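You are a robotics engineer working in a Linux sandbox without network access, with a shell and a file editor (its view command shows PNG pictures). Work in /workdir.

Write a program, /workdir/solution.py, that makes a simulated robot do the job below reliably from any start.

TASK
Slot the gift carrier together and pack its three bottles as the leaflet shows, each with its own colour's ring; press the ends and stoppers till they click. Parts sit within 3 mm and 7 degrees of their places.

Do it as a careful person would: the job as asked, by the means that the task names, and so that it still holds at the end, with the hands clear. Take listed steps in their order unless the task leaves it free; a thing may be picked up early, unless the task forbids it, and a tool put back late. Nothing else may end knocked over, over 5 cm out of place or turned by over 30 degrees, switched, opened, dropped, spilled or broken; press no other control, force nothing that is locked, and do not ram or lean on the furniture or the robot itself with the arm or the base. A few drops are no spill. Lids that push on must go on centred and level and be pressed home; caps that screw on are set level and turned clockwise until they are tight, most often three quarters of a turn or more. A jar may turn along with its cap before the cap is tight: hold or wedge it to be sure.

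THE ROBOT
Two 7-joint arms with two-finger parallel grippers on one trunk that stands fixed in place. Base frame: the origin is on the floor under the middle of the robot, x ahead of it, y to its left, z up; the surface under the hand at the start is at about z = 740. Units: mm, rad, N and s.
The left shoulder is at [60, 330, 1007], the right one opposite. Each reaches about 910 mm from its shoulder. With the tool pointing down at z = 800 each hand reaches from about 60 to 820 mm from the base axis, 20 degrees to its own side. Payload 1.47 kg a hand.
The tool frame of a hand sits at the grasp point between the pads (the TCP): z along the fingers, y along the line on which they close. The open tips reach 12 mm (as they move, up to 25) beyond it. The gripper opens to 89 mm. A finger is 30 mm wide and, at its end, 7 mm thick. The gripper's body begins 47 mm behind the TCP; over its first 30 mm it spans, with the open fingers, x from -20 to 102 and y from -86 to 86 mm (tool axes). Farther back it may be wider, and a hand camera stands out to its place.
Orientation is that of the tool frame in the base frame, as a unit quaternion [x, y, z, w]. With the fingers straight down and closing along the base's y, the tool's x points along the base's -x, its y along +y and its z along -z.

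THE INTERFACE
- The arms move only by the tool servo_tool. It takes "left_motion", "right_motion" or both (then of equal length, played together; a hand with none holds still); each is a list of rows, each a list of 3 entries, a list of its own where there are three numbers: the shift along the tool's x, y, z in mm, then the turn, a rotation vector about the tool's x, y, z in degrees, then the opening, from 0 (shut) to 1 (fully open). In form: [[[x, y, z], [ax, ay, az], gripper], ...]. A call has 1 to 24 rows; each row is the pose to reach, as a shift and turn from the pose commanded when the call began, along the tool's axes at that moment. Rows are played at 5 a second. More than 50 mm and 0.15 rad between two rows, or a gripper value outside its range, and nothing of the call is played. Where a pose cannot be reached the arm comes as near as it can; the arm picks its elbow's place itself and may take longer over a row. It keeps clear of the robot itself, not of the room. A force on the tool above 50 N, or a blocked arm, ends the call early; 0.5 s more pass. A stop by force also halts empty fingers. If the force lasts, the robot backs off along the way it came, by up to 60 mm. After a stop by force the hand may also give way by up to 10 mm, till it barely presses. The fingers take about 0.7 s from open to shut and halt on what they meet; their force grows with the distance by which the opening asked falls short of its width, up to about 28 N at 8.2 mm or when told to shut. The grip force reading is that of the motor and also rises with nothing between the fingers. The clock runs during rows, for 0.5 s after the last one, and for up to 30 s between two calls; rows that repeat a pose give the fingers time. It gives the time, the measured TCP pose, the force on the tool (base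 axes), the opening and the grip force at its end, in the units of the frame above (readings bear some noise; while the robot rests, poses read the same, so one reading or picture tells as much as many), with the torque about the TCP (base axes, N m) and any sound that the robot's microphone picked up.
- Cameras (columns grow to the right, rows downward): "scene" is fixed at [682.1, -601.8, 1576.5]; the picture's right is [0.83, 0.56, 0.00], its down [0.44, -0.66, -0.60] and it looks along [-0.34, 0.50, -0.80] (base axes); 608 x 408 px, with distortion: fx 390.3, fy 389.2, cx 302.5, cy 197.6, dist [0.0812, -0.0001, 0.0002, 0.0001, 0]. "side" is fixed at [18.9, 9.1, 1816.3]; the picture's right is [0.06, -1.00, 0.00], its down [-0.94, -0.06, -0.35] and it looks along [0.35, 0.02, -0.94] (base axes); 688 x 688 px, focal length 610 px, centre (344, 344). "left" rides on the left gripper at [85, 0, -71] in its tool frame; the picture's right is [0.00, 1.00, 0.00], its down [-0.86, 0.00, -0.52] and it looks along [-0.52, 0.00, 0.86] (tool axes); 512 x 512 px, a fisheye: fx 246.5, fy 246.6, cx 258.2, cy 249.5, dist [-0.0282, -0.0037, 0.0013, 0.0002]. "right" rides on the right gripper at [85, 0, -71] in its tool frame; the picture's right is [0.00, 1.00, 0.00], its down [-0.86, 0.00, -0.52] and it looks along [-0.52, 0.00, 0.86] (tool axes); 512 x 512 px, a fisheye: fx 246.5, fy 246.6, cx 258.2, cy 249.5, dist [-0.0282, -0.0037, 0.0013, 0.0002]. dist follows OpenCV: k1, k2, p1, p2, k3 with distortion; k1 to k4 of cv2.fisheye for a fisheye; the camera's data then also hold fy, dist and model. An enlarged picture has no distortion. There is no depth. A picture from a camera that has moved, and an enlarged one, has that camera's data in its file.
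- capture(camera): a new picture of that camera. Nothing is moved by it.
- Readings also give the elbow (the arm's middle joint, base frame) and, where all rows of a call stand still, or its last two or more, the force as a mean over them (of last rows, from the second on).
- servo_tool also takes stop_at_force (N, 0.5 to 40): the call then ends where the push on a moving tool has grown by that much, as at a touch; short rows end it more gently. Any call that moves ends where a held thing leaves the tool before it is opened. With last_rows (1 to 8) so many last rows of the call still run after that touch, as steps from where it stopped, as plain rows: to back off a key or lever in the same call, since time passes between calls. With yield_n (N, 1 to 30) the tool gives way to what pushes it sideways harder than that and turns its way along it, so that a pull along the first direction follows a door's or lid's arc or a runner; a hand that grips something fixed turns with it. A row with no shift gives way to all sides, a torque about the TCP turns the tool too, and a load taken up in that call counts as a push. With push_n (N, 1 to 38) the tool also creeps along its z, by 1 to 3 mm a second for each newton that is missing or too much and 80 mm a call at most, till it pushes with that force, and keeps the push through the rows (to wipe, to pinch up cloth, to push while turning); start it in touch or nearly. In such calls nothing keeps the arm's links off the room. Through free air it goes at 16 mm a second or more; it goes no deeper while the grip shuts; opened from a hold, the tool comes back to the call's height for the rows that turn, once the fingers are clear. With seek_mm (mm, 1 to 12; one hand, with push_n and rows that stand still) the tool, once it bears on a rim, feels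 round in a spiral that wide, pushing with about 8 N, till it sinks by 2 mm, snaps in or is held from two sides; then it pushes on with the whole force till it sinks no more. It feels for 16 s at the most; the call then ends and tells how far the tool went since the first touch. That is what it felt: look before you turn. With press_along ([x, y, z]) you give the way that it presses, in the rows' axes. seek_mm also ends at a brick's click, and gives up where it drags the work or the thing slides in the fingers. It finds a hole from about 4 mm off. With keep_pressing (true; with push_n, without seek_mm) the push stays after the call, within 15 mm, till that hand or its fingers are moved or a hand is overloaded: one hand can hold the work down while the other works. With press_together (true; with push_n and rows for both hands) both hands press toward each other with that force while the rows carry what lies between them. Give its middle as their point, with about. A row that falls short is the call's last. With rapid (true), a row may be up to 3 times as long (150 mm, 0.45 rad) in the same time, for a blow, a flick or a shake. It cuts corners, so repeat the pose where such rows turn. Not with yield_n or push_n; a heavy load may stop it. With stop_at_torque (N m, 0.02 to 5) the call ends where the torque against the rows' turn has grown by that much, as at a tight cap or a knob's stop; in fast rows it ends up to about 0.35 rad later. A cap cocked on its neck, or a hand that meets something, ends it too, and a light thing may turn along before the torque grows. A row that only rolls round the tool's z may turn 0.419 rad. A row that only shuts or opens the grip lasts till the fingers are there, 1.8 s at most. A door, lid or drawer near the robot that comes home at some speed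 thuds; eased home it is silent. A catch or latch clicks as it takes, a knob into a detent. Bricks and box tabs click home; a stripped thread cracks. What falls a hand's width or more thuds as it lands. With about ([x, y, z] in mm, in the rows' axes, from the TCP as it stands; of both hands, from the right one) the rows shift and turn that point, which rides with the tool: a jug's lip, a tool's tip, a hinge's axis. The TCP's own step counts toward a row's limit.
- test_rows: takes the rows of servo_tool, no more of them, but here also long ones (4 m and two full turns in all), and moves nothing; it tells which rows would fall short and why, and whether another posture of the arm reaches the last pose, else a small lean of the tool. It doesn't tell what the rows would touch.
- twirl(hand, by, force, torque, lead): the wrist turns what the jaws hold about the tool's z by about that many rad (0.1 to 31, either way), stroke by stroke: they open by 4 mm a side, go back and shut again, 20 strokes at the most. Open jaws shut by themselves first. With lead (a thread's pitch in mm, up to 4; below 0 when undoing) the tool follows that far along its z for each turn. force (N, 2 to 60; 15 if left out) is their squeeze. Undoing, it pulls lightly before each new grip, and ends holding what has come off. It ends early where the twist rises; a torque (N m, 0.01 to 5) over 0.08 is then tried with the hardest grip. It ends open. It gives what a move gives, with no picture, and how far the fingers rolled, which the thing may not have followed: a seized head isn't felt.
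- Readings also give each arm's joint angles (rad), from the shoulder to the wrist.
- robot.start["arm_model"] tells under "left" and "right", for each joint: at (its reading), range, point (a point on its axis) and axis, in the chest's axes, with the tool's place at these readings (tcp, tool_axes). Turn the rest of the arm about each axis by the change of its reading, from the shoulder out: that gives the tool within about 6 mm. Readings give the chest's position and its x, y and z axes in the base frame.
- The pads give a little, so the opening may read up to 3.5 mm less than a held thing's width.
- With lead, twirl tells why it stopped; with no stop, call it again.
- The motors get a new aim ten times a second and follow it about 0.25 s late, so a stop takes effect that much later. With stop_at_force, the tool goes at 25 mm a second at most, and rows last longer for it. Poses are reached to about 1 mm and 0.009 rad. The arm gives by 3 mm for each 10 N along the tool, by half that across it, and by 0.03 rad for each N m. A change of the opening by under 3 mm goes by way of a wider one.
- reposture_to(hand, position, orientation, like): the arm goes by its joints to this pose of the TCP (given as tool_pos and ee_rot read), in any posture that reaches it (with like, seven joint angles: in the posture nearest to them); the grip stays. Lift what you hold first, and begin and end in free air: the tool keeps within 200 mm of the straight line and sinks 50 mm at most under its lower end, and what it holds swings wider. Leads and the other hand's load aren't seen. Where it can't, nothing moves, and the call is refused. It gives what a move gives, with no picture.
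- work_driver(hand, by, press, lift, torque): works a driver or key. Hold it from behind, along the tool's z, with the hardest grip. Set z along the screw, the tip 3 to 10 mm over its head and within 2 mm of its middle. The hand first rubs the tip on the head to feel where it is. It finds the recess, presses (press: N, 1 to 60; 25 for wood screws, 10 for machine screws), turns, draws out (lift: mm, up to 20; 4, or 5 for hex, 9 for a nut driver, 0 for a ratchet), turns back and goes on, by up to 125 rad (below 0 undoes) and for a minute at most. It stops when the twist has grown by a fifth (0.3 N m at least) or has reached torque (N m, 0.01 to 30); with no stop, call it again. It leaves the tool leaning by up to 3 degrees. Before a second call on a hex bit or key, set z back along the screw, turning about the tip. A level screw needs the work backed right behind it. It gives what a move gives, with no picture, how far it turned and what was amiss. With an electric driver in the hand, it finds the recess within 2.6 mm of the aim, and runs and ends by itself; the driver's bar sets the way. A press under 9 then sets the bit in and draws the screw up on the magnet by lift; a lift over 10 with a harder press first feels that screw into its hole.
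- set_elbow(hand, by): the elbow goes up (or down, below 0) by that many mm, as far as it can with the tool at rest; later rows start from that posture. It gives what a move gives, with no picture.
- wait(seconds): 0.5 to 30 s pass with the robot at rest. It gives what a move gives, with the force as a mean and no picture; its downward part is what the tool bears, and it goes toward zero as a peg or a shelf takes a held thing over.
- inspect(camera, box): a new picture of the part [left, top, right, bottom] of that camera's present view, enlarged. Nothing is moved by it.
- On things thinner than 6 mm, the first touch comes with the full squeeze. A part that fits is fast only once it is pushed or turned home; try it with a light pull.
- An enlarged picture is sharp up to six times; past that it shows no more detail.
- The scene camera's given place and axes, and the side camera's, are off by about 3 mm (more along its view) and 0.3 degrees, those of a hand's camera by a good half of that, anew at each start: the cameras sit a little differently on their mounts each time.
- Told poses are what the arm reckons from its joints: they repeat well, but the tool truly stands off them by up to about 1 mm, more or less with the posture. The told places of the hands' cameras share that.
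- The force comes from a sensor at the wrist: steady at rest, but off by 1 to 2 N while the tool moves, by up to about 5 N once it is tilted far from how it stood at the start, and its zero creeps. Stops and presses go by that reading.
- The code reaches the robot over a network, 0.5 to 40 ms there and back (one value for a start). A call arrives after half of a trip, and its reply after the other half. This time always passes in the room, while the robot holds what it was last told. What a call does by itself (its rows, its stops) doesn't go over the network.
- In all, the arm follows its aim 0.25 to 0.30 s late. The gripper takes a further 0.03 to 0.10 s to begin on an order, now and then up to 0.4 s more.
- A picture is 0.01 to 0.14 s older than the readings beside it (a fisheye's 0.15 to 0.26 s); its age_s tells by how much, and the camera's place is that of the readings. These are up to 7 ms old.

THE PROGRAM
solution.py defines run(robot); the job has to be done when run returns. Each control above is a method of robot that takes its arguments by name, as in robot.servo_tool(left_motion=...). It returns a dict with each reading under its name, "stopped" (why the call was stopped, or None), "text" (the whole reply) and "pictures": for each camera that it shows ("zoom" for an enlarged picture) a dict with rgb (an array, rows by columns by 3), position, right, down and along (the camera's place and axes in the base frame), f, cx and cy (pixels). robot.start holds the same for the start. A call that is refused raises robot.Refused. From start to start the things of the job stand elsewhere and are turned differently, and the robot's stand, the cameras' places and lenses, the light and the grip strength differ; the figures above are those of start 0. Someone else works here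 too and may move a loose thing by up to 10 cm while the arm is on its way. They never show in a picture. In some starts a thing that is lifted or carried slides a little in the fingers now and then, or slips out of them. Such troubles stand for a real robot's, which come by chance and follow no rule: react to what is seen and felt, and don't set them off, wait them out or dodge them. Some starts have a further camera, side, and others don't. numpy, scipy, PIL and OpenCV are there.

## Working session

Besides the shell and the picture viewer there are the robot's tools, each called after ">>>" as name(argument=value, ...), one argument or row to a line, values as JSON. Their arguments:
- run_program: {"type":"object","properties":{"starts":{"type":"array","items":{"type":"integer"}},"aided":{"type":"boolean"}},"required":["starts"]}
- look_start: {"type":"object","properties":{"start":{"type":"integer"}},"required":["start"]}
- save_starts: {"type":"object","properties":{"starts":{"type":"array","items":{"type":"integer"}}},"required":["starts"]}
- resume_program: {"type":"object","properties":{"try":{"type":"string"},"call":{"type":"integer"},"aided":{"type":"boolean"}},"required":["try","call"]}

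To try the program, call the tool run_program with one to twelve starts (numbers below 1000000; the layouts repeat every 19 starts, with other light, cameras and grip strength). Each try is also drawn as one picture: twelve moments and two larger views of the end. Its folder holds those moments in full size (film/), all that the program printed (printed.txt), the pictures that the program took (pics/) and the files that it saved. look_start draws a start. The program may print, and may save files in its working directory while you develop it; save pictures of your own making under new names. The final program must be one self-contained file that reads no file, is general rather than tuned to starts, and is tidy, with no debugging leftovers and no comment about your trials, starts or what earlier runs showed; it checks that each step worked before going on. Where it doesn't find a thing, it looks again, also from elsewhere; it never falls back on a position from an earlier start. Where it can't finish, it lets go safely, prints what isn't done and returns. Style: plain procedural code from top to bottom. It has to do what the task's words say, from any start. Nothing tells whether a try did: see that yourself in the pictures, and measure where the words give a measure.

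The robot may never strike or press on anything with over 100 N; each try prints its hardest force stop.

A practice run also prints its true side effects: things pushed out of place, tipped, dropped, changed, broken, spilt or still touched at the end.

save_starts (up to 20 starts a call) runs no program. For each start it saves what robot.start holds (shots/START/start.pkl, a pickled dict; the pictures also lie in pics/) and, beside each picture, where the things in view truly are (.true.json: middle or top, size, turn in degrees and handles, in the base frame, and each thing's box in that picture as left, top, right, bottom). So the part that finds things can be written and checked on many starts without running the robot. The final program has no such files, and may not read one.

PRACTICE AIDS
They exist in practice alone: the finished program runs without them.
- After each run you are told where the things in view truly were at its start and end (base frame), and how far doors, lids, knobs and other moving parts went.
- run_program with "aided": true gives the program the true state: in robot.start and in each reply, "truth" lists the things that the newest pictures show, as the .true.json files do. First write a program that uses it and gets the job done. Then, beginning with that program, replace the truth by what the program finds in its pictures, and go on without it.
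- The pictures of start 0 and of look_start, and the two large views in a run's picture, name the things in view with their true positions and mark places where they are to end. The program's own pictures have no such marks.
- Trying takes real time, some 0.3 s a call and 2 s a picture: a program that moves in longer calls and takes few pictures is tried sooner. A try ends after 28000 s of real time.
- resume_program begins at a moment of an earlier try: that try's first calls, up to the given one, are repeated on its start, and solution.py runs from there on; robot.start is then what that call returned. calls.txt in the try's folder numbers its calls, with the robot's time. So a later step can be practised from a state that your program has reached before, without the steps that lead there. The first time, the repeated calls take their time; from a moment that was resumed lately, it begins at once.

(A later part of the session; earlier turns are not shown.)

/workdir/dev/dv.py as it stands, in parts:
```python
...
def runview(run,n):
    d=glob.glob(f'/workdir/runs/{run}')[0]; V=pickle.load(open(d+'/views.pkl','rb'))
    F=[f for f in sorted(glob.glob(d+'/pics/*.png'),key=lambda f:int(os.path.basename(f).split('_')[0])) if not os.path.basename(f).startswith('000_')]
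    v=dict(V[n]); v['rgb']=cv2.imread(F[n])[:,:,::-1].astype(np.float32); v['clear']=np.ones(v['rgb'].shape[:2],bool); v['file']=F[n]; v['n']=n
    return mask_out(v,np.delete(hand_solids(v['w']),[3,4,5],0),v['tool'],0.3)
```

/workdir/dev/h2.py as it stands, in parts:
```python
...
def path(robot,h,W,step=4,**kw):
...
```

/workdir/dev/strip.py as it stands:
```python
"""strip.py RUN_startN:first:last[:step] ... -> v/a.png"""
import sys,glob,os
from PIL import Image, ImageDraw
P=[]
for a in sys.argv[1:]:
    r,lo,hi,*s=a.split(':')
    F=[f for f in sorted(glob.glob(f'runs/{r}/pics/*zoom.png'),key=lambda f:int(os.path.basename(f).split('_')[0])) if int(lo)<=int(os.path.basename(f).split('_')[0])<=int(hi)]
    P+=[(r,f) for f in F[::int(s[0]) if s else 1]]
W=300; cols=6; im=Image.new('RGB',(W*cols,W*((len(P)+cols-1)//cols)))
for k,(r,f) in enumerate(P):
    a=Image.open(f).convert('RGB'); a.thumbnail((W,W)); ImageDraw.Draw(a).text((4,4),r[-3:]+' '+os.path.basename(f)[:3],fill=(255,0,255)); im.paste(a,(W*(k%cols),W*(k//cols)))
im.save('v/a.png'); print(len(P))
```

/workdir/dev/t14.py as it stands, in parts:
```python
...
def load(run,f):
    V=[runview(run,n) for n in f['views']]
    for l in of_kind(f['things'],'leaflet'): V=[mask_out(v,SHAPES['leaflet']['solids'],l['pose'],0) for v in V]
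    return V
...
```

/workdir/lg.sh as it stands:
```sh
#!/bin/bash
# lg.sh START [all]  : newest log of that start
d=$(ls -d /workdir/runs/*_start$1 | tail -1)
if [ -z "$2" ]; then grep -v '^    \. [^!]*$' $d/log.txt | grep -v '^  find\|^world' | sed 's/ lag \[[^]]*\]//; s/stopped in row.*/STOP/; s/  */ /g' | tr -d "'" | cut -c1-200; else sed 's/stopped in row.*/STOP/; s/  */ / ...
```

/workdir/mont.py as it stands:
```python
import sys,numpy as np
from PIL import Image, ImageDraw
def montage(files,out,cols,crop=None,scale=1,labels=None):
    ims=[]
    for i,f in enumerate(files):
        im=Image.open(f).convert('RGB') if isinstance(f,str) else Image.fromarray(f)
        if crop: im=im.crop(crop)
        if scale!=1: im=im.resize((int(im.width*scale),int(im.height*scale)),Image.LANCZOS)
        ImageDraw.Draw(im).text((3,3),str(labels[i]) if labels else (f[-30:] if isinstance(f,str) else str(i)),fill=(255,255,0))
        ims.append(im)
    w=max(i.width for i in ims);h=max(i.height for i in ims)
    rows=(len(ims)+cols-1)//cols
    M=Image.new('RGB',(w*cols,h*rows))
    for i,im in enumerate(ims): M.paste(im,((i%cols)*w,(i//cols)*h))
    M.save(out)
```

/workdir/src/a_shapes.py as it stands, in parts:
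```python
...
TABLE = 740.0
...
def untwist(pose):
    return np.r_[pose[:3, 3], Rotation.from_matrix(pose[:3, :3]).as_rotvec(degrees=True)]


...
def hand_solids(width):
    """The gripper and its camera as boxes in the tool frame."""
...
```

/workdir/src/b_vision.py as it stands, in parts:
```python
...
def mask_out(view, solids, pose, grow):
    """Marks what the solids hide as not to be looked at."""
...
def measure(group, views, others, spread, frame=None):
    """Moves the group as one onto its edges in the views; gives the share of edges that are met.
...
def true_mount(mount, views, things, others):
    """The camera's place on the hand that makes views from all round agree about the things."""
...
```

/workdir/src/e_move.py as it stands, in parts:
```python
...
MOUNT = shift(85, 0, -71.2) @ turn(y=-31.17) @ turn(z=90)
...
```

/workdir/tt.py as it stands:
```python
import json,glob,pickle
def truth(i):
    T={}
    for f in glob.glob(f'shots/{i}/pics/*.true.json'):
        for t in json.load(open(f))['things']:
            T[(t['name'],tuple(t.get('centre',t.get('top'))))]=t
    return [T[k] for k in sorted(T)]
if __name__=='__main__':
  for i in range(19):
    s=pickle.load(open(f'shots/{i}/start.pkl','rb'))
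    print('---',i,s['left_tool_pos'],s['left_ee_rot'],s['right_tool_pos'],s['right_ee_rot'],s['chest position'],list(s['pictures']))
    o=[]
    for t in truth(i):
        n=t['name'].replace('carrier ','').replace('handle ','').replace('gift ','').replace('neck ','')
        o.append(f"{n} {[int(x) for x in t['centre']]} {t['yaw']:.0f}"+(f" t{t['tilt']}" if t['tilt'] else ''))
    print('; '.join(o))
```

```bash
cd /workdir && python3 dev/strip.py 046_start203:860:1020 && cp v/a.png v/b.png && python3 dev/strip.py 046_start200:0:200; ./lg.sh 203 | sed -n '1,12p;205,244p' | cut -c1-200; grep -n "^world" runs/046_start203/log.txt | cut -c1-900
```

```text
table [ 250. 935. -605. 625.] {left: array([4.8 , 4.88, 4.96], dtype=float32), right: array([4.73, 4.93, 5.08], dtype=float32)}
 elbow right 25 [-60.2, -345.8, 1279.1]
 mount right [-0.2 -1.88 -2.91 0.06 0.1 0.1 ] (384.3,53.2,740.0,32.7) [1060, 832, 1060, 832, 1060, 832]
 elbow right 43 [-59.0, -343.2, 1279.1]
 mount left [-1.01 -0.35 1.22 0. -0.11 -0.08] (384.2,53.6,740.0,32.6) [1060, 832, 1060, 832, 1060, 832]
SNAG bar (447.3,440.3,741.0,0.9,L0.9)
STEP light end [94.5 0. ] left tilt 0 at [ 0. 0. 174.] turn 0 open 17.0 drop 0.0 cost 7.4 604
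 see v22 end 1 met 0.97 share 0.95 (525.5,348.1,745.9,-0.5) [ 0.6 0.3 -0. -0. 0. -0.5] err [ 0.4 0.8 -0.1]
 see v23 end 1 met 0.97 share 0.96 (525.3,348.3,745.7,-0.4) [-0.2 0.1 -0.2 0. 0. 0.1] err [ 0.3 0.9 -0.3]
 see v25 floor 1 met 0.86 share 0.94 (384.6,54.0,739.8,32.8) [ 0.8 0.3 -0.3 0. 0. 0.2] err [ 0.6 1. -0.2]
 . 181 l n19 force=4 [453. 97.2 954.4] F [-0.4 0.8 0.5] w 8.9 g 22.4 ! STOP
 SLID -0.3
 see v116 floor 12 met 0.81 share 1.00 (384.7,53.7,739.9,32.6) [-0.2 0.4 -0.1 -0. 0. 0.2] err [-0.3 0.7 -0.1]
 see v116 bottle 1 met 0.89 share 1.00 (332.7,20.3,755.7,L0.4) [ 0.6 -0.1 -0.2 0.2 0.3 0. ] err [ 0.2 -0.6 -0.3]
 held v116 ring [0.87 0.81 0.81 0.45 0.77] [-0.2 0.3 -0.3 -0. -0.1 -0. ] err [0.7 0.6 0.3]
 feel [0. 0.] [0.37 0.04 8.15]
 home? 5.2 False
 CHECK True
 see v117 floor 13 met 0.86 share 1.00 (385.2,52.8,740.0,32.1) [-0.1 -1. 0.1 0.1 0. -0.4] err [ 0.2 -0.2 0. ]
 see v117 ring 1 met 0.94 share 1.00 (333.6,19.1,864.0,L0.4) [-0.5 -0.6 0.2 0. 0. 0. ] err [0.6 0. 0. ] tilt 3
STEP dark stopper [62.4 0. ] right tilt 0 at [ 0. 0. 14.] turn 15 open 43.5 drop 0.0 cost 5.7 1475
 see v118 stopper 1 met 0.96 share 0.97 (414.8,-200.1,747.5) [ 0.6 0.2 -0.6 -0. 0. -0. ] 
 see v119 stopper 1 met 0.97 share 0.97 (414.3,-200.2,746.0) [-0.4 -0.1 -1.5 -0. 0. -0. ] 
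 see v121 floor 13 met 0.82 share 0.96 (385.6,53.3,739.9,32.5) [ 0.6 0.2 -0.1 0. 0. 0.3] err [ 0.6 0.3 -0.1]
 see v122 floor 13 met 0.96 share 1.00 (384.7,53.1,739.7,32.3) [-0.9 0.4 -0.3 -0. -0. -0.1] err [-0.3 0.1 -0.3]
 see v122 bottle 1 met 0.00 share 0.00 (437.4,86.5,755.7) [-0. 0. 0. -0. -0. -0.] err [-0.6 0.5 -0.3]
 held v122 stopper [ 0.99 0.9 0. -0.02 0.91] [-0. 0.1 -0.1 -0. -0. -0. ] 
 feel [0. 0.] [0.17 0.41 5.05]
 . 793 r n5 force=16.0 [438.6 88.1 931.5] F [-0.3 -1.3 11.5] w 27.5 g 23.2 ! heard: snap
 home? 0.0 True
STEP dark stopper [0. 0.] right tilt 0 at [ 0. 0. 14.] turn 315 open 43.5 drop 0.0 cost 5.3 1517
 see v123 stopper 1 met 0.90 share 0.84 (684.7,-235.2,739.1) [ 0.9 -0.1 -0.1 0. 0. 0. ] 
 see v124 stopper 1 met 0.89 share 0.81 (684.6,-235.4,739.4) [-0.1 -0.2 0.3 0. 0. 0. ] 
 see v126 floor 14 met 0.80 share 1.00 (385.3,53.8,740.2,32.3) [ 0.9 0.2 0.3 0.1 0.1 -0. ] err [0.4 0.8 0.2]
 see v127 floor 14 met 0.87 share 1.00 (385.1,53.1,740.2,31.9) [-0.6 -0.5 0.1 0.1 0. -0.4] err [0.1 0.1 0.2]
 see v127 bottle 1 met 0.92 share 1.00 (385.5,53.4,756.0,L0.3) [ 0.2 0. -0.1 -0. 0.2 -0. ] err [-0.2 -0.2 -0. ]
 held v127 stopper [0.97 0.9 0.91 0.58 0.88] [-0.3 0.1 -0.1 -0.1 -0.1 0. ] 
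 feel [0. 0.] [-0.19 0.35 6.04]
 . 823 r n5 force=16.0 [387.1 55.3 930.2] F [-0.5 -0.8 11.4] w 27.5 g 23.3 ! heard: snap
 home? -0.7 True
STEP dark stopper [-62.4 0. ] right tilt 0 at [ 0. 0. 14.] turn 15 open 43.5 drop 0.0 cost 6.0 1558
 see v128 stopper 1 met 0.93 share 0.98 (313.0,-285.3,747.7) [ 0.4 0.2 -0.4 -0. 0. -0. ] 
 see v129 stopper 1 met 0.96 share 0.93 (312.6,-285.4,746.6) [-0.3 -0. -1.1 -0. 0. -0. ] 
 see v131 floor 15 met 0.81 share 1.00 (385.7,53.2,740.3,32.3) [ 0.6 -0.2 0.3 0.1 0. 0.4] err [0.7 0.2 0.3]
 see v132 floor 15 met 0.84 share 1.00 (385.2,52.6,740.2,31.9) [-0.7 -0.3 0. 0.1 -0. -0.4] err [ 0.2 -0.4 0.2]
 see v132 bottle 1 met 0.96 share 1.00 (332.8,20.0,755.9,L0.4) [ 0.1 0.2 -0.1 -0.2 0.1 0. ] err [ 0.2 -0.7 -0.1]
 held v132 stopper [0.99 0.92 0.92 0.58 0.88] [-0.3 0.3 0.1 -0. -0.1 0. ] 
 feel [0. 0.] [ 0.4 -0.47 4.9 ]
 . 849 r n5 force=16.0 [335.3 22.5 932.4] F [-0.8 -1.6 13.8] w 28.1 g 22.9 ! heard: snap
 home? 0.2 True
FREEING bar (447.2,441.9,737.8,-0.7,L0.9) True
PUSH bar (447.2,441.9,737.8,-0.7,L0.9) [79.99 -0.93 -0. ] left [305.7 443.5 768.9] [ 0. 0. -1.]
56:world [('leaflet', '(628.6,62.7,748.0,0.5,L59.6)'), ('parts tray', '(446.7,295.4,739.9,0.4)'), ('end', '(524.3,396.6,745.5,0.5,L0.3)'), ('end', '(524.9,347.8,745.9,-0.0)'), ('divider', '(524.7,299.7,746.2,0.4)'), ('divider', '(525.2,253.4,746.5,0.4)'), ('side', '(371.7,295.3,745.8,90.1)'), ('side', '(325.7,296.0,746.2,90.6)'), ('bottle tray', '(447.2,-283.0,740.6,0.1)'), ('floor', '(384.1,53.4,740.1,32.6)'), ('bar', '(447.3,440.3,741.0,0.9,L0.9)')]Traceback (most recent call last):
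    fh = fp.fileno()
         ^^^^^^^^^
AttributeError: '_idat' object has no attribute 'fileno'

During handling of the above exception, another exception occurred:

Traceback (most recent call last):
  File "/workdir/dev/strip.py", line 12, in <module>
    im.save('v/a.png'); print(len(P))
    ~~~~~~~^^^^^^^^^^^
ValueError: cannot write empty image
```

View /workdir/v/b.png

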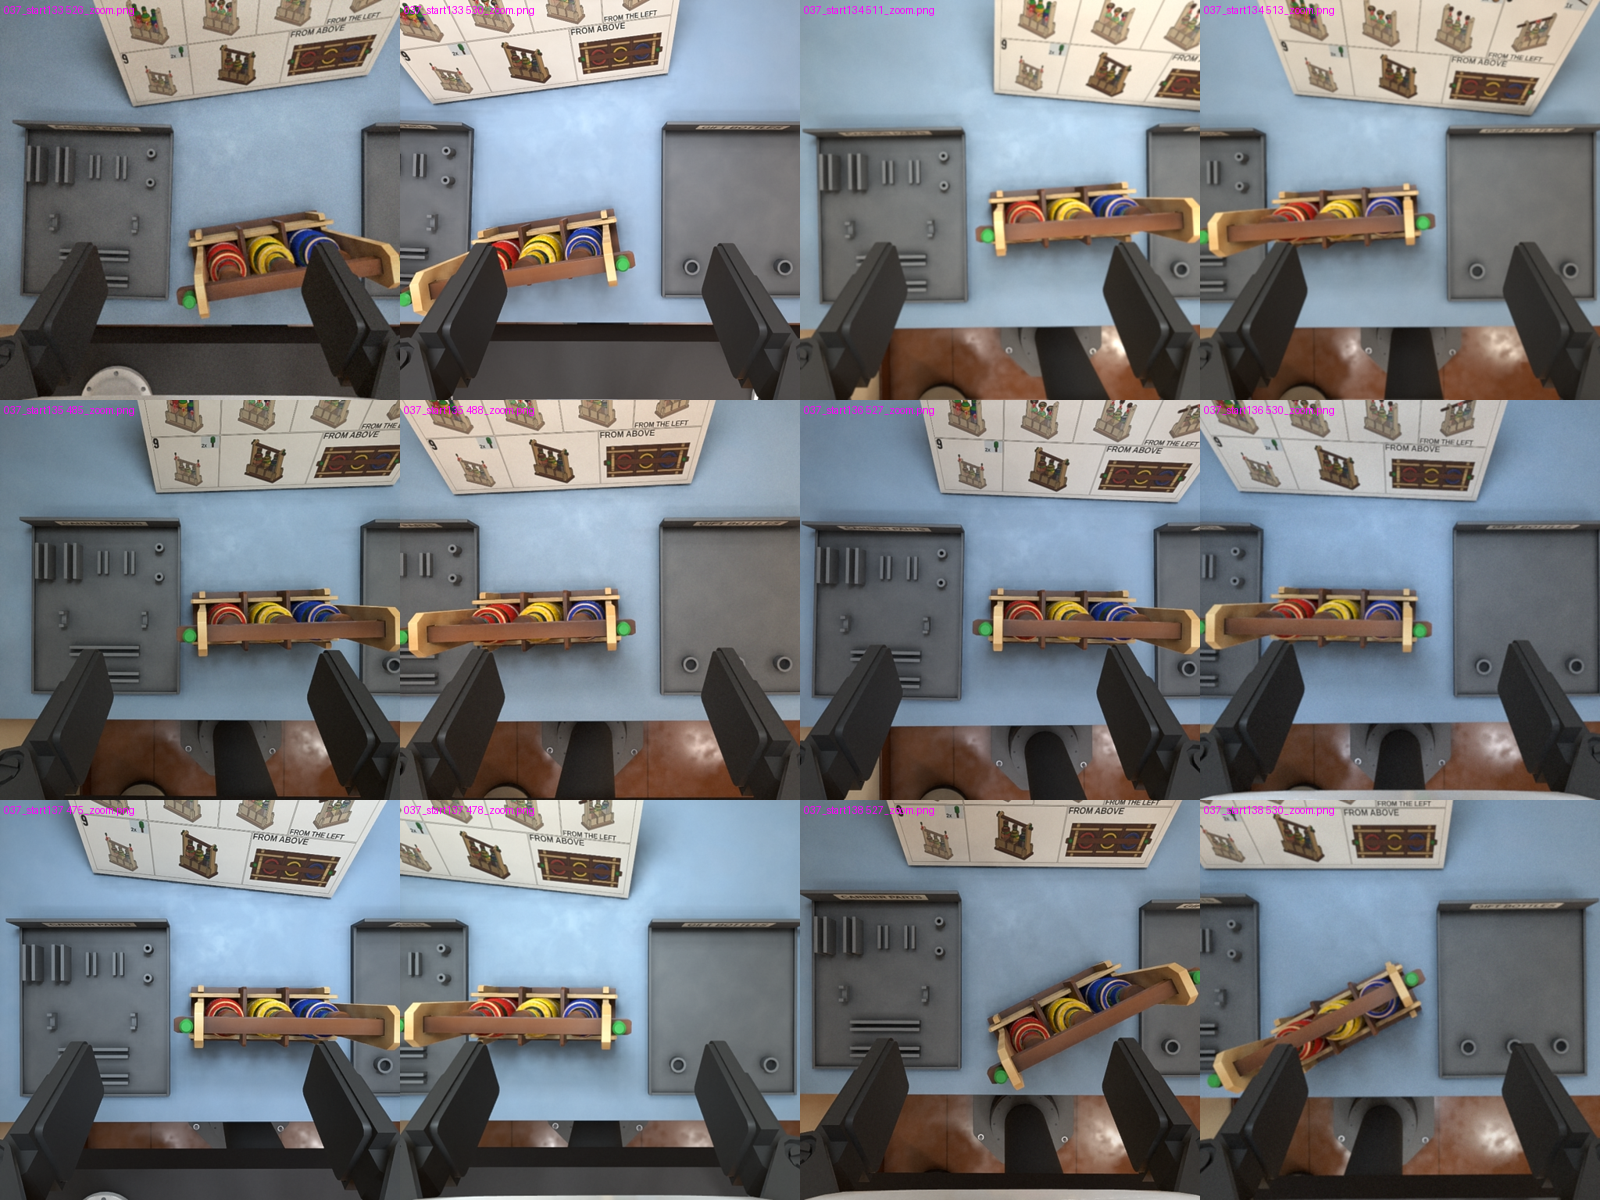

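View /workdir/v/a.png

```bash
cd /workdir && ls runs/046_start203 runs/046_start200; ls runs/046_start203/pics | head; ls runs/046_start203/pics | tail -60 | tr '\n' ' '; df -h . | tail -1; cat dev/ov.py
```

```text
runs/046_start200:
calls.txt
film
film.png
finds.pkl
log.txt
pics
printed.txt
solution.py
views.pkl

runs/046_start203:
calls.txt
film
film.png
finds.pkl
log.txt
pics
printed.txt
solution.py
views.pkl
000_left.json
000_left.png
000_right.json
000_right.png
000_scene.json
000_scene.png
000_side.json
000_side.png
006_left.json
006_left.png
550_zoom.json 550_zoom.png 552_zoom.json 552_zoom.png 558_zoom.json 558_zoom.png 562_zoom.json 562_zoom.png 565_zoom.json 565_zoom.png 567_zoom.json 567_zoom.png 569_zoom.json 569_zoom.png 571_zoom.json 571_zoom.png 577_zoom.json 577_zoom.png 580_zoom.json 580_zoom.png 583_zoom.json 583_zoom.png 585_zoom.json 585_zoom.png 587_zoom.json 587_zoom.png 589_zoom.json 589_zoom.png 594_zoom.json 594_zoom.png 597_zoom.json 597_zoom.png 601_zoom.json 601_zoom.png 603_zoom.json 603_zoom.png 605_zoom.json 605_zoom.png 607_zoom.json 607_zoom.png 612_zoom.json 612_zoom.png 616_zoom.json 616_zoom.png 619_zoom.json 619_zoom.png 621_zoom.json 621_zoom.png 623_zoom.json 623_zoom.png 626_zoom.json 626_zoom.png 631_zoom.json 631_zoom.png 634_zoom.json 634_zoom.png 637_zoom.json 637_zoom.png 639_zoom.json 639_zoom.png /dev/vda        252G   10G   72G  13% /
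"""ov.py RUN n n n ... : overlays of logged views"""
import sys; sys.path.insert(0,'/workdir/dev')
from dv import *
ims=[]
for n in sys.argv[2:]:
    plain=n.endswith('p'); v=runview(sys.argv[1],int(n.rstrip('p'))); T=[t for t in v.get('things',[]) if t['kind'] in GRIPS or t['kind']=='floor'] if not plain else []
    o=cv2.resize(overlay(v,T,v.get('things',[])),(640,640),interpolation=cv2.INTER_AREA); cv2.putText(o,n,(5,25),0,.8,(255,255,255),2); ims.append(o)
while len(ims)%3 and len(ims)>3: ims.append(ims[0]*0)
cv2.imwrite('v/a.png',np.vstack([np.hstack(ims[i:i+3]) for i in range(0,len(ims),3)])[:,:,::-1])
```

```bash
cd /workdir && python3 dev/ov.py 046_start203 133p 134p 135p 136p 141p 146p 147p 152p 153p && cp v/a.png v/b.png && python3 dev/strip.py 046_start200:0:110
```

```text
29
```

View /workdir/v/b.png

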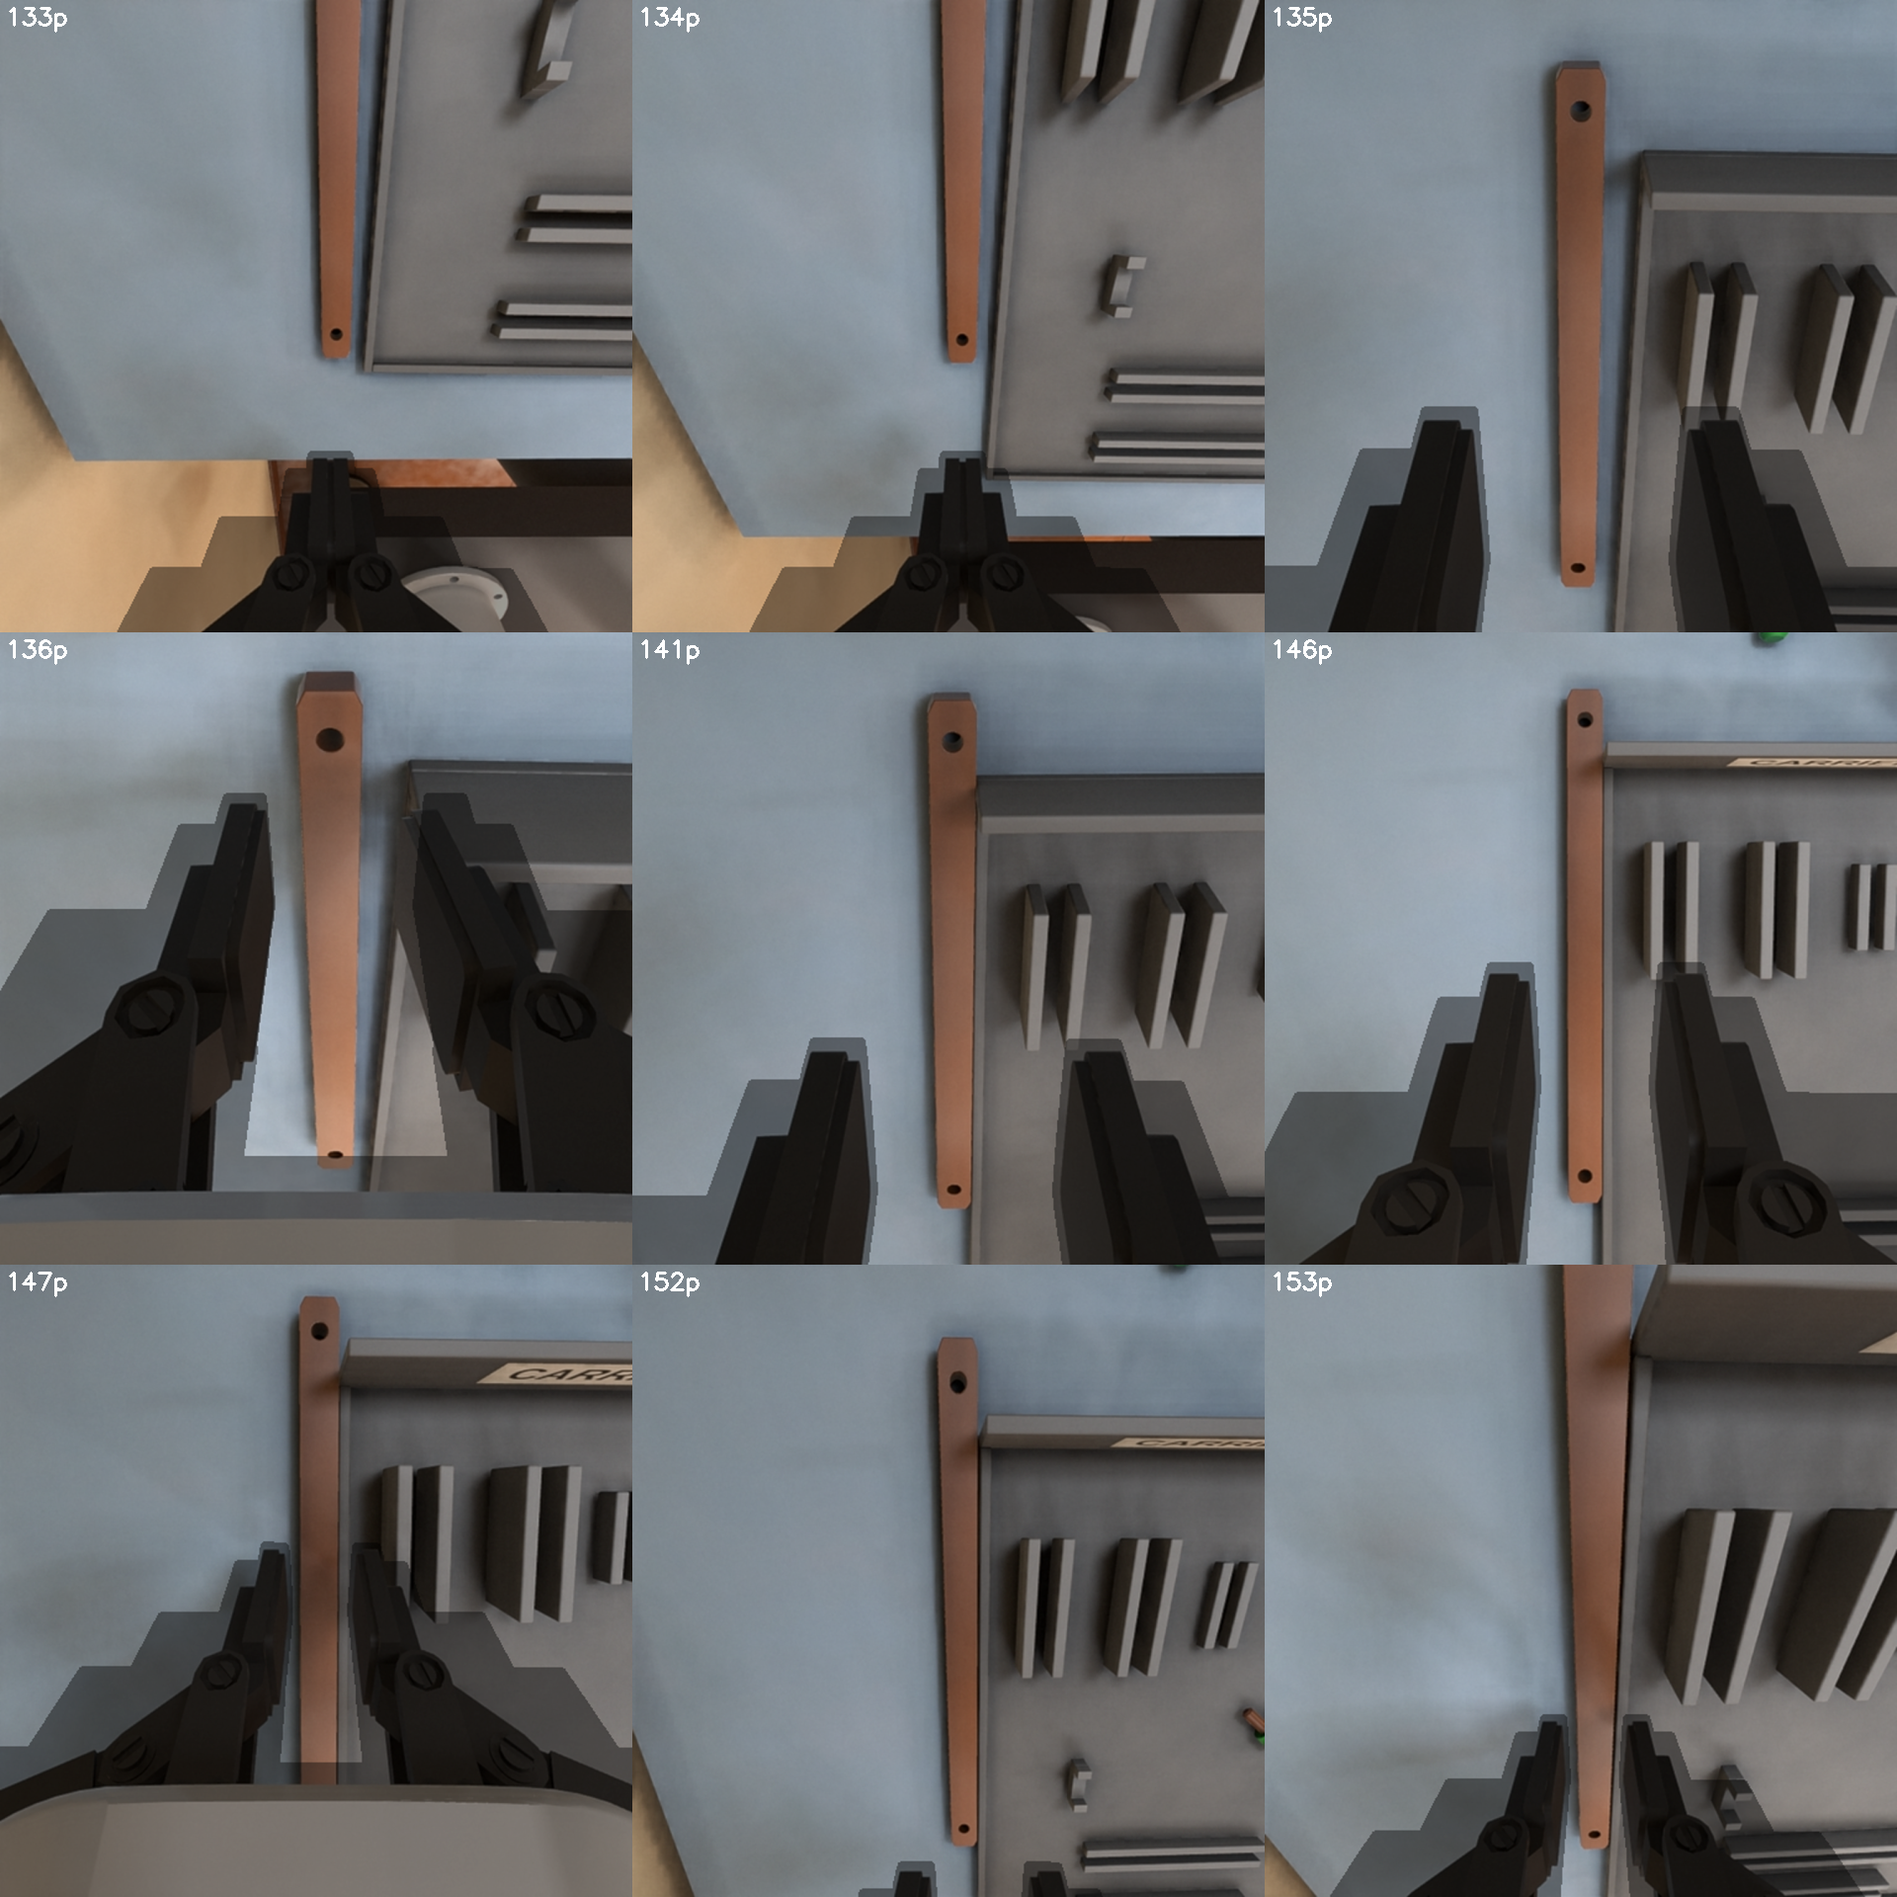

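View /workdir/v/a.png

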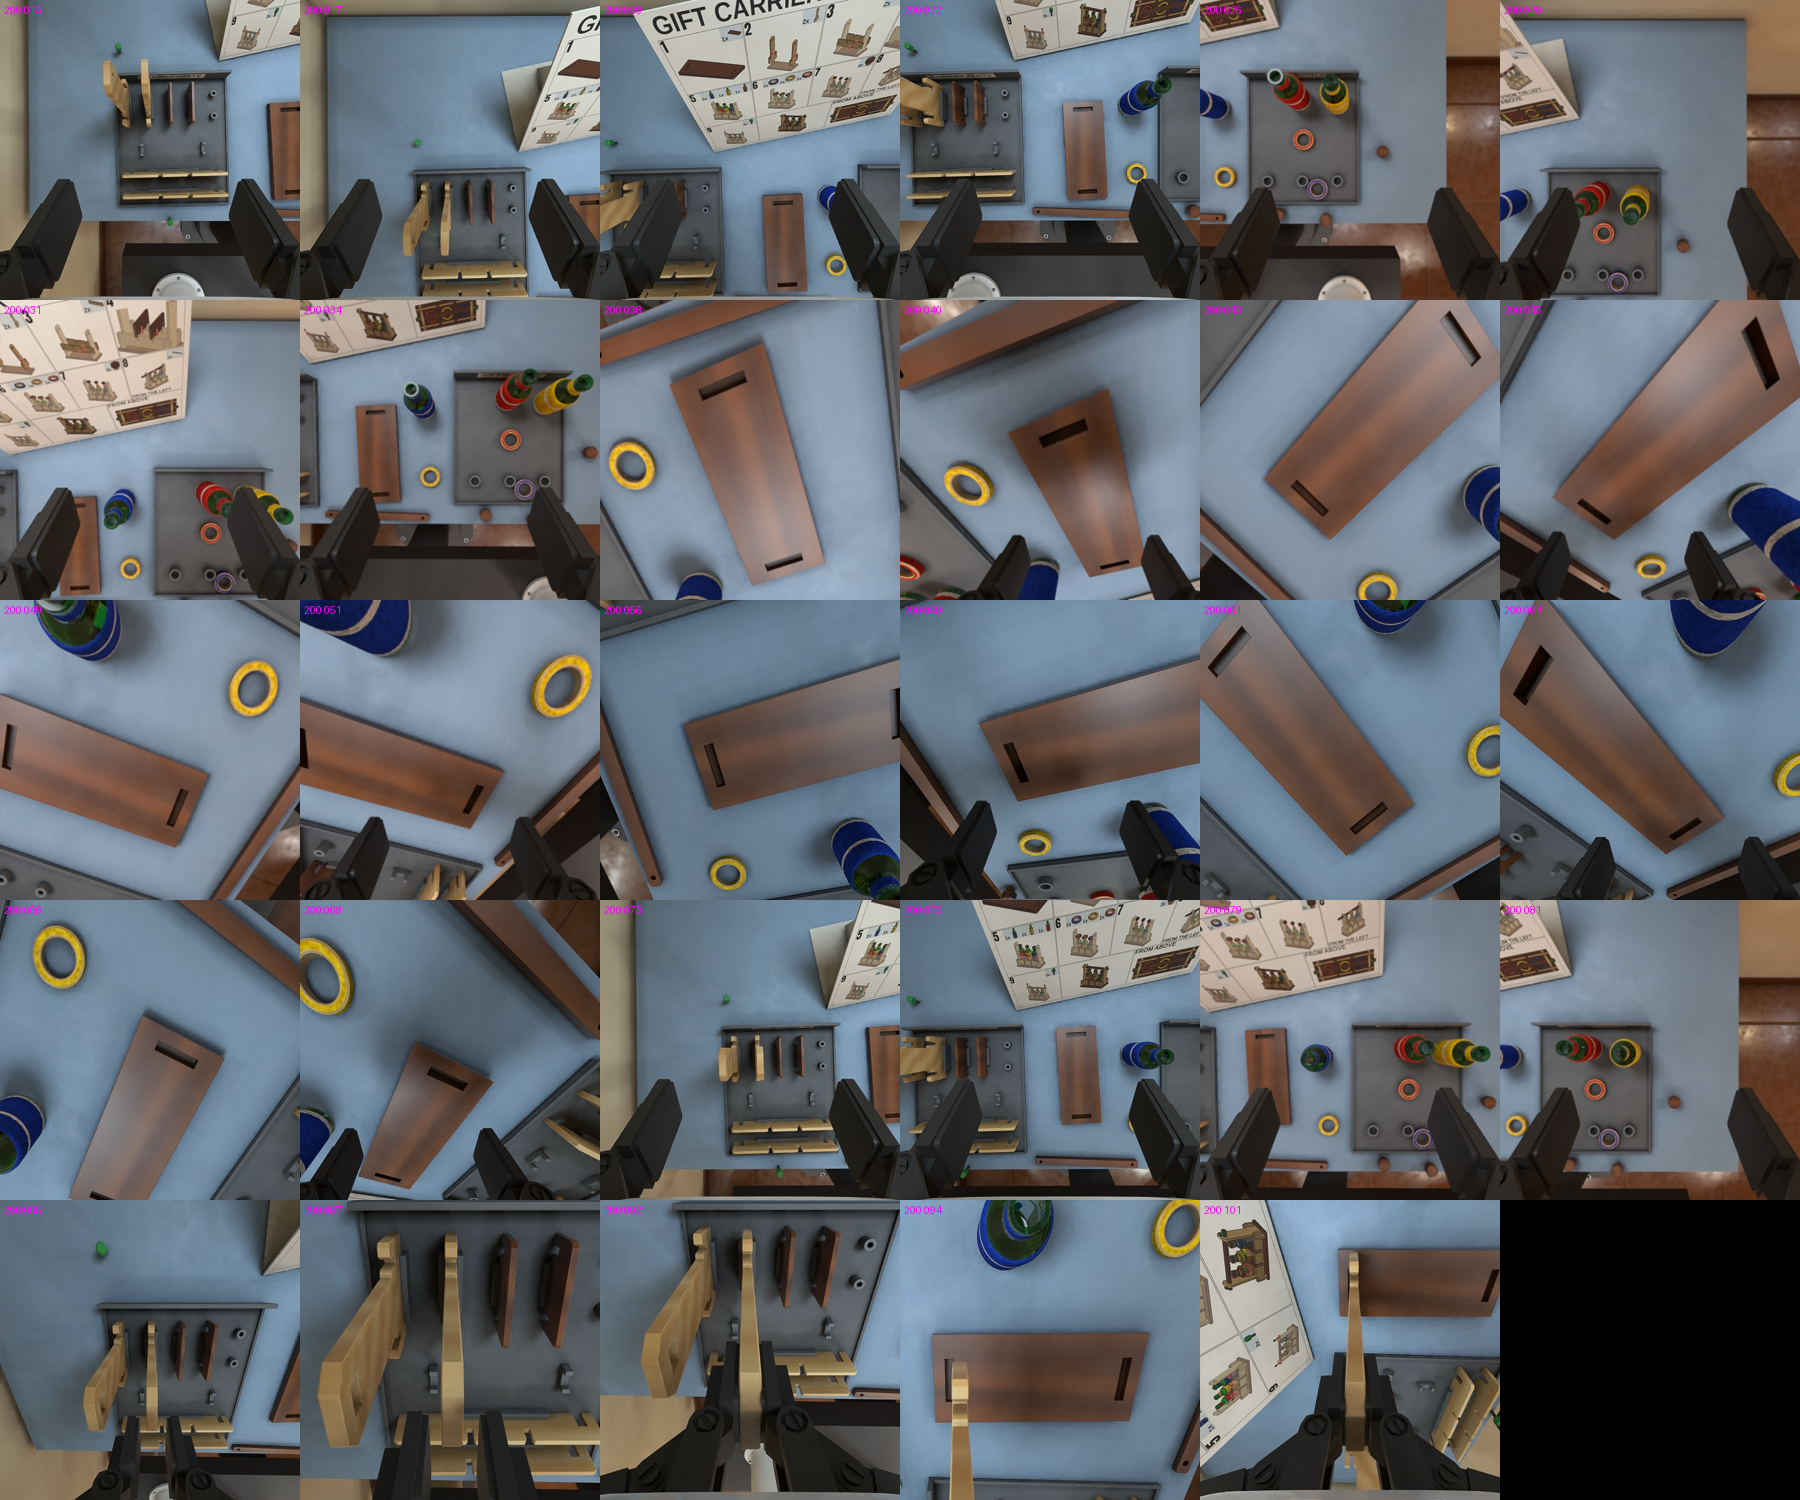

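```bash
cd /workdir && cat > dev/cal46.py <<'EOF'
import sys; sys.path.insert(0,'/workdir/dev')
from dv import *
def told(*a): return ''
for run in sys.argv[1:]:
    V=pickle.load(open(glob.glob(f'/workdir/runs/{run}')[0]+'/views.pkl','rb'))
    low=[n for n,v in enumerate(V[:34]) if n>=10 and abs(v['tool'][2,2]+1)<0.01 and v['w']>85]
    for hand in ('right','left'):
        N=[n for n in low if V[n]['hand']==hand][:6]
        views=[runview(run,n) for n in N]
        views=[mask_out(dict(v,clear=np.ones(v['rgb'].shape[:2],bool)),np.delete(hand_solids(v['w']),[3,4,5],0),v['tool'],2.5) for v in views]
        things=views[0]['things']; floor=[t for t in things if t['kind']=='floor'][0]; others=[t for t in things if t is not floor]
        seen=dict(floor,base=TABLE)
        single=[]
        for v in views:
            s=dict(floor); m=measure([s],[v],others,(4,4,0.5,0.1,0.1,1.5)); single.append(m)
        measure([seen],views,others,(4,4,0.5,0.1,0.1,1.5))
        mount=true_mount(MOUNT,views,[seen],others)
        after=[measure([dict(seen)],[dict(v,pose=v['tool']@mount)],others,[0.1]*3+[0.02]*3) for v in views]
        print(run,hand,N[0],'single',np.array(single),'after',np.array(after),untwist(inverse(MOUNT)@mount),flush=True)
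EOF
(python3 dev/cal46.py 046_start200 046_start204 046_start195 046_start196 046_start197 046_start198 > /tmp/c1.txt 2>&1 &) ; python3 dev/cal46.py 046_start199 046_start201 046_start202 046_start203 $(ls runs | grep 046_ | head -2); sleep 5; cat /tmp/c1.txt; ls runs | grep 046_ | tr '\n' ' '
```

```text
Traceback (most recent call last):
  File "/workdir/dev/cal46.py", line 11, in <module>
    things=views[0]['things']; floor=[t for t in things if t['kind']=='floor'][0]; others=[t for t in things if t is not floor]
           ~~~~~~~~^^^^^^^^^^
KeyError: 'things'
046_start181 046_start189 046_start195 046_start196 046_start197 046_start198 046_start199 046_start200 046_start201 046_start202 046_start203 046_start204 Traceback (most recent call last):
  File "/workdir/dev/cal46.py", line 11, in <module>
    things=views[0]['things']; floor=[t for t in things if t['kind']=='floor'][0]; others=[t for t in things if t is not floor]
           ~~~~~~~~^^^^^^^^^^
KeyError: 'things'
```

```bash
cd /workdir && sed -n 1,202p src/c_find.py; grep -n "tray" src/a_shapes.py src/d_plan.py | cut -c1-170
```

```text
# ---------------------------------------------------------------- finding the things

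KIT = [("end", "light", 79, 100, 0), ("end", "light", 79, 52, 0), ("divider", "dark", 79, 4, 0),
       ("divider", "dark", 79, -42, 0), ("side", "light", -76, 0, 90), ("side", "light", -121, 0, 90)]
WANTED = ([("floor", "dark", 1)] + [("bottle", colour, 1) for colour in BOTTLE_ORDER]
          + [("ring", colour, 1) for colour in BOTTLE_ORDER]
          + [("stopper", "dark", 3), ("peg", "green", 2), ("end", "light", 2), ("side", "light", 2),
             ("divider", "dark", 2), ("bar", "dark", 1)])
ROUND = ("bottle", "ring", "stopper", "peg")
ASKEW = np.array([0.6, 0.6, 1.3, 0.8, 0.8, 0.6])
LEAST_SCORE = {"floor": 2.3, "bottle": 1.85, "ring": 2.0, "stopper": 2.35, "peg": 2.0, "end": 2.1, "side": 2.3,
               "divider": 2.4, "bar": 2.3}


def of_kind(things, kind, colour=None):
    return [thing for thing in things if thing["kind"] == kind and colour in (None, thing["colour"])]


def without_trays(things):
    return [thing for thing in things if "tray" not in thing["kind"]]


def table_extent(views):
    """Near, far, right and left edge of the table top."""
    area, gap = (0, 1300, -1000, 1000), 5.0
    share = cv2.blur(plane_maps(views, area, TABLE, "table", gap)[0][0], (3, 3)) > 0.3
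    _, labels, stats, _ = cv2.connectedComponentsWithStats(share.astype(np.uint8))
    share = np.isin(labels, 1 + np.flatnonzero(stats[1:, 4] > 0.15 * stats[1:, 4].max()))
    xs, ys = np.flatnonzero(share.sum(1) > 30), np.flatnonzero(share.sum(0) > 30)
    return np.array([area[0] + gap * xs[0], area[0] + gap * xs[-1], area[2] + gap * ys[0], area[2] + gap * ys[-1]])


def ground_under(things, point):
    for tray_ in of_kind(things, "parts tray") + of_kind(things, "bottle tray"):
        if (np.abs(carry(inverse(tray_["pose"]), point)[:2]) < [146, 127]).all():
            return TRAY_FLOOR
    return TABLE


def stand_on_ground(thing, things):
    thing["pose"] = standing(*thing["pose"][:2, 3], ground_under(things, thing["pose"][:3, 3]), yaw_of(thing["pose"]))


def settle(thing, things, slack=0.0):
    """Lifts a thing out of the ground; lays a fallen one flat on it if it nearly is."""
    ground = ground_under(things, middle_of(thing)[0])
    if fallen(thing):
        frame = thing["pose"] @ inverse(LIES[thing["kind"]])
        flat = standing(*frame[:2, 3], ground, yaw_of(frame)) @ LIES[thing["kind"]]
        if np.abs(carry(flat - thing["pose"], SHAPES[thing["kind"]]["edges"][:, :3])[:, 2]).max() < 2.5:
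            thing["pose"] = flat
    lowest = carry(thing["pose"], SHAPES[thing["kind"]]["edges"][:, :3])[:, 2].min()
    thing["pose"] = shift(z=max(0.0, ground - slack - lowest)) @ thing["pose"]


def find_leaflet(views, area):
    for score, pose in search(views, "leaflet", "paper", area, [TABLE], np.arange(-40, 41, 2), 1):
        leaflet = new_thing("leaflet", "paper", pose @ shift(-20) @ LEAFLET_LEAN)
        if score + measure([leaflet], views, [], (6, 6, 2, 0.5, 1, 2)) > 1.1:
            return [leaflet]
    return []


def find_trays(views, area, things):
    """Both trays, and the plates that stand in the holders of one of them."""
    places = search(views, "parts tray", "grey", area, [TABLE], np.arange(-30, 31, 2), 12)
    trials = []
    for score, pose in places:
        group = [new_thing("parts tray", "grey", pose)]
        group += [new_thing(kind, colour, pose @ standing(x, y, 6, yaw)) for kind, colour, x, y, yaw in KIT]
        if score > 0.55 and all(np.abs(pose - trial[1][0]["pose"])[:2, 3].max() > 12 for trial in trials):
            trials.append((measure(group, views, things + group, (8, 8, 0.5, 0.1, 0.1, 2)), group))
    found = []
    if trials and max(trial[0] for trial in trials) > 0.3:
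        group = max(trials, key=lambda trial: trial[0])[1]
        found = group[:1] + [plate_ for plate_ in group[1:]
                             if measure([plate_], views, things + group, (1, 1, 0.5, 0.2, 0.2, 0.5)) > 0.3]
    for score, pose in places:
        if score > 0.6 and all(np.abs(pose - tray_["pose"])[:2, 3].max() > 230 for tray_ in found[:1]):
            found.append(new_thing("bottle tray", "grey", pose))
            measure(found[-1:], views, things + found, (5, 3, 0.5, 0.1, 0.1, 1))
            break
    return found


def overlaps(thing, other):
    points = carry(thing["pose"], SHAPES[thing["kind"]]["edges"][:, :3])
    points = carry(inverse(other["pose"]), points + 0.3 * (middle_of(thing)[0] - points))
    solids = SHAPES[other["kind"]]["solids"]
    offsets = np.abs(points[:, None] - solids[:, :3])
    offsets[..., 0] = np.where(solids[:, 6] > 0, np.hypot(offsets[..., 0], offsets[..., 1]), offsets[..., 0])
    return (offsets < solids[:, 3:6]).all(2).any(1).mean() > 0.25


def plainness(thing, views, things, spread, frame=None):
    return 2 * measure([thing], views, things, spread, frame) + colour_share(thing, views, things)


def standing_guesses(views, kind, colour, area, things, count):
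    yaws = [0] if kind in ROUND else np.arange(0, 180, {"floor": 3, "end": 6, "divider": 5}.get(kind, 2))
    bases = {"bar": [TABLE + 2, TABLE + 14], "floor": [TABLE]}.get(kind, [TABLE + 3])
    for score, pose in search(views, kind, colour, area, bases, yaws, count + (2 if kind in ROUND else 6)):
        thing = new_thing(kind, colour, pose)
        if kind == "bar":
            spread = (3, 3, 5, 1, 1.5, 1.5)
        else:
            stand_on_ground(thing, things)
            spread = (3, 3, 1.5, 0.1, 0.1, 0.1 if kind in ROUND else 2)
        yield score + plainness(thing, views, things, spread), thing


def fallen_guesses(views, kind, colour, area, things, count):
    yaws = np.arange(0, 180, 10 if kind in ROUND else 3)
    spread = (3, 3, 4, 4, 0.1, 8) if kind in ROUND else (3, 3, 5, 1, 1.5, 1.5)
    for score, pose in search(views, "fallen " + kind, colour, area, [TABLE + 2, TABLE + 14], yaws, count + 5):
        for frame in (pose, pose @ turn(z=180)):
            thing = new_thing(kind, colour, frame @ LIES[kind])
            yield score + plainness(thing, views, things, spread, frame) - 0.35 * (kind in ROUND), thing


def tumbled_fit(views, kind, colour, things, pose):
    """Measures such a thing from the pose; a fallen one comes back with its y axis up."""
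    thing = new_thing(kind, colour, pose)
    for size in (5.0, 4.0, 2.0):
        met = measure([thing], views, things, size * ASKEW, shift(*middle_of(thing)[0]))
    share = colour_share(thing, views, things)
    if fallen(thing):
        spin = -np.degrees(np.arctan2(*thing["pose"][2, :2]))
        thing["pose"] = thing["pose"] @ turn(z=spin if kind in ROUND else 180 * round(spin / 180))
    glare = 0.3 * (kind == "divider" and fallen(thing) and met > 0.55 > share)
    return 2 * met + share + glare + 0.5, thing


def tumbled_guesses(views, kind, colour, area, things):
    shape, centre, rng = SHAPES[kind], middle_of(new_thing(kind, colour, np.eye(4)))[0], np.random.default_rng(0)
    cloud = surface_points(shape["solids"] - [0, 0, 0, 2, 2, 2, 0], 8.0)
    cloud = (shape["patches"] * [0.85, 0.85, 1] if kind in ROUND else cloud) - centre
    starts = []
    for pose in search_any_way(views, cloud, colour, area, without_trays(things)):
        if len(starts) < 8 and all(np.abs((pose - other)[:3, 2:] * [40, 1]).sum() > 10 for other in starts):
            starts.append(pose)
    fits = [tumbled_fit(views, kind, colour, things, pose @ shift(*-centre)) for pose in starts]
    for hop in range(18):
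        pose = max(fits, key=lambda fit: fit[0])[1]["pose"] @ shift(*centre)
        if hop % 7 == 4:
            pose = pose @ turn(x=90 if kind == "bar" else 180)
        else:
            pose = shift(z=rng.normal() * 9) @ pose @ turn(*rng.normal(size=3) * 4)
        fits.append(tumbled_fit(views, kind, colour, things, pose @ shift(*-centre)))
    score, thing = max(fits, key=lambda fit: fit[0])
    if kind == "bar" and thing["pose"][2, 2] < -0.7:
        thing["pose"] = thing["pose"] @ shift(z=12) @ turn(x=180)
    yield score, thing


def find_kind(views, kind, colour, area, things, count, lost, leeway):
    """Up to that many things of the kind that are not yet among the things, the plainest first."""
    trials, found = list(standing_guesses(views, kind, colour, area, things, count)), []
    if kind == "bar" or lost and kind in ("stopper", "peg"):
        trials += fallen_guesses(views, kind, colour, area, things, count)
    if lost and kind in ("end", "side", "divider", "bar", "bottle"):
        trials += tumbled_guesses(views, kind, colour, area, things)
    if lost and kind == "ring":
        trials += [(score - 0.7, {**ring, "colour": colour, "face down": True})
                   for score, ring in standing_guesses(views, kind, "light", area, things, count)]
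    least = LEAST_SCORE[kind] - leeway + 0.8 * (kind == "bar" and len(views) < 3)
    for score, thing in sorted(trials, key=lambda trial: -trial[0]):
        settle(thing, things)
        if score > least and not any(overlaps(thing, other) for other in without_trays(things) + found):
            found.append(thing)
    log('  find', colour, kind, [f'{s:.2f}{"F" * int(fallen(t))}' for s, t in sorted(trials, key=lambda t: -t[0])[:count + 3]], [at(t) for t in found[:count]])  #dev
    return found[:count]


def missing_from(things):
    return [(kind, colour, count - len(of_kind(things, kind, colour))) for kind, colour, count in WANTED
            if len(of_kind(things, kind, colour)) < count]


def screened(views, things, lost):
    """The views without the leaflet and its prop; what is lost is not looked for on the trays' labels either."""
    for thing in things:
        if thing["kind"] == "leaflet":
            views = [mask_out(view, [box(0, 297, -210, 210, -1 - 200 * lost, 2)], thing["pose"], 0) for view in views]
        elif "tray" in thing["kind"] and lost:
            views = [mask_out(view, [box(143, 148, -129, 129, 14, 47)], thing["pose"], 0) for view in views]
    return views


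def find_things(views, table, things, only=None, lost=False, leeway=0.0):
    """Adds to the things what they lack and the views show; lost ones may lie any way."""
    area = table + [4, -80, 10, -10]
    if not of_kind(things, "leaflet"):
        things += find_leaflet(views, area)
    views = screened(views, things, lost)
    if not only and not of_kind(things, "parts tray") + of_kind(things, "bottle tray"):
        things += find_trays(views, area, things)
    for kind, colour, count in missing_from(things):
        if only in (None, kind):
            things += find_kind(views, kind, colour, area, things, count, lost, leeway)
src/a_shapes.py:152:def tray(fittings):
src/a_shapes.py:205:    "parts tray": tray([post(8, 6, 24, x, -99) for x in (53, 103)]
src/a_shapes.py:210:    "bottle tray": tray([post(13, 6, 16, -98, y) for y in (-80, 0, 80)]),
```

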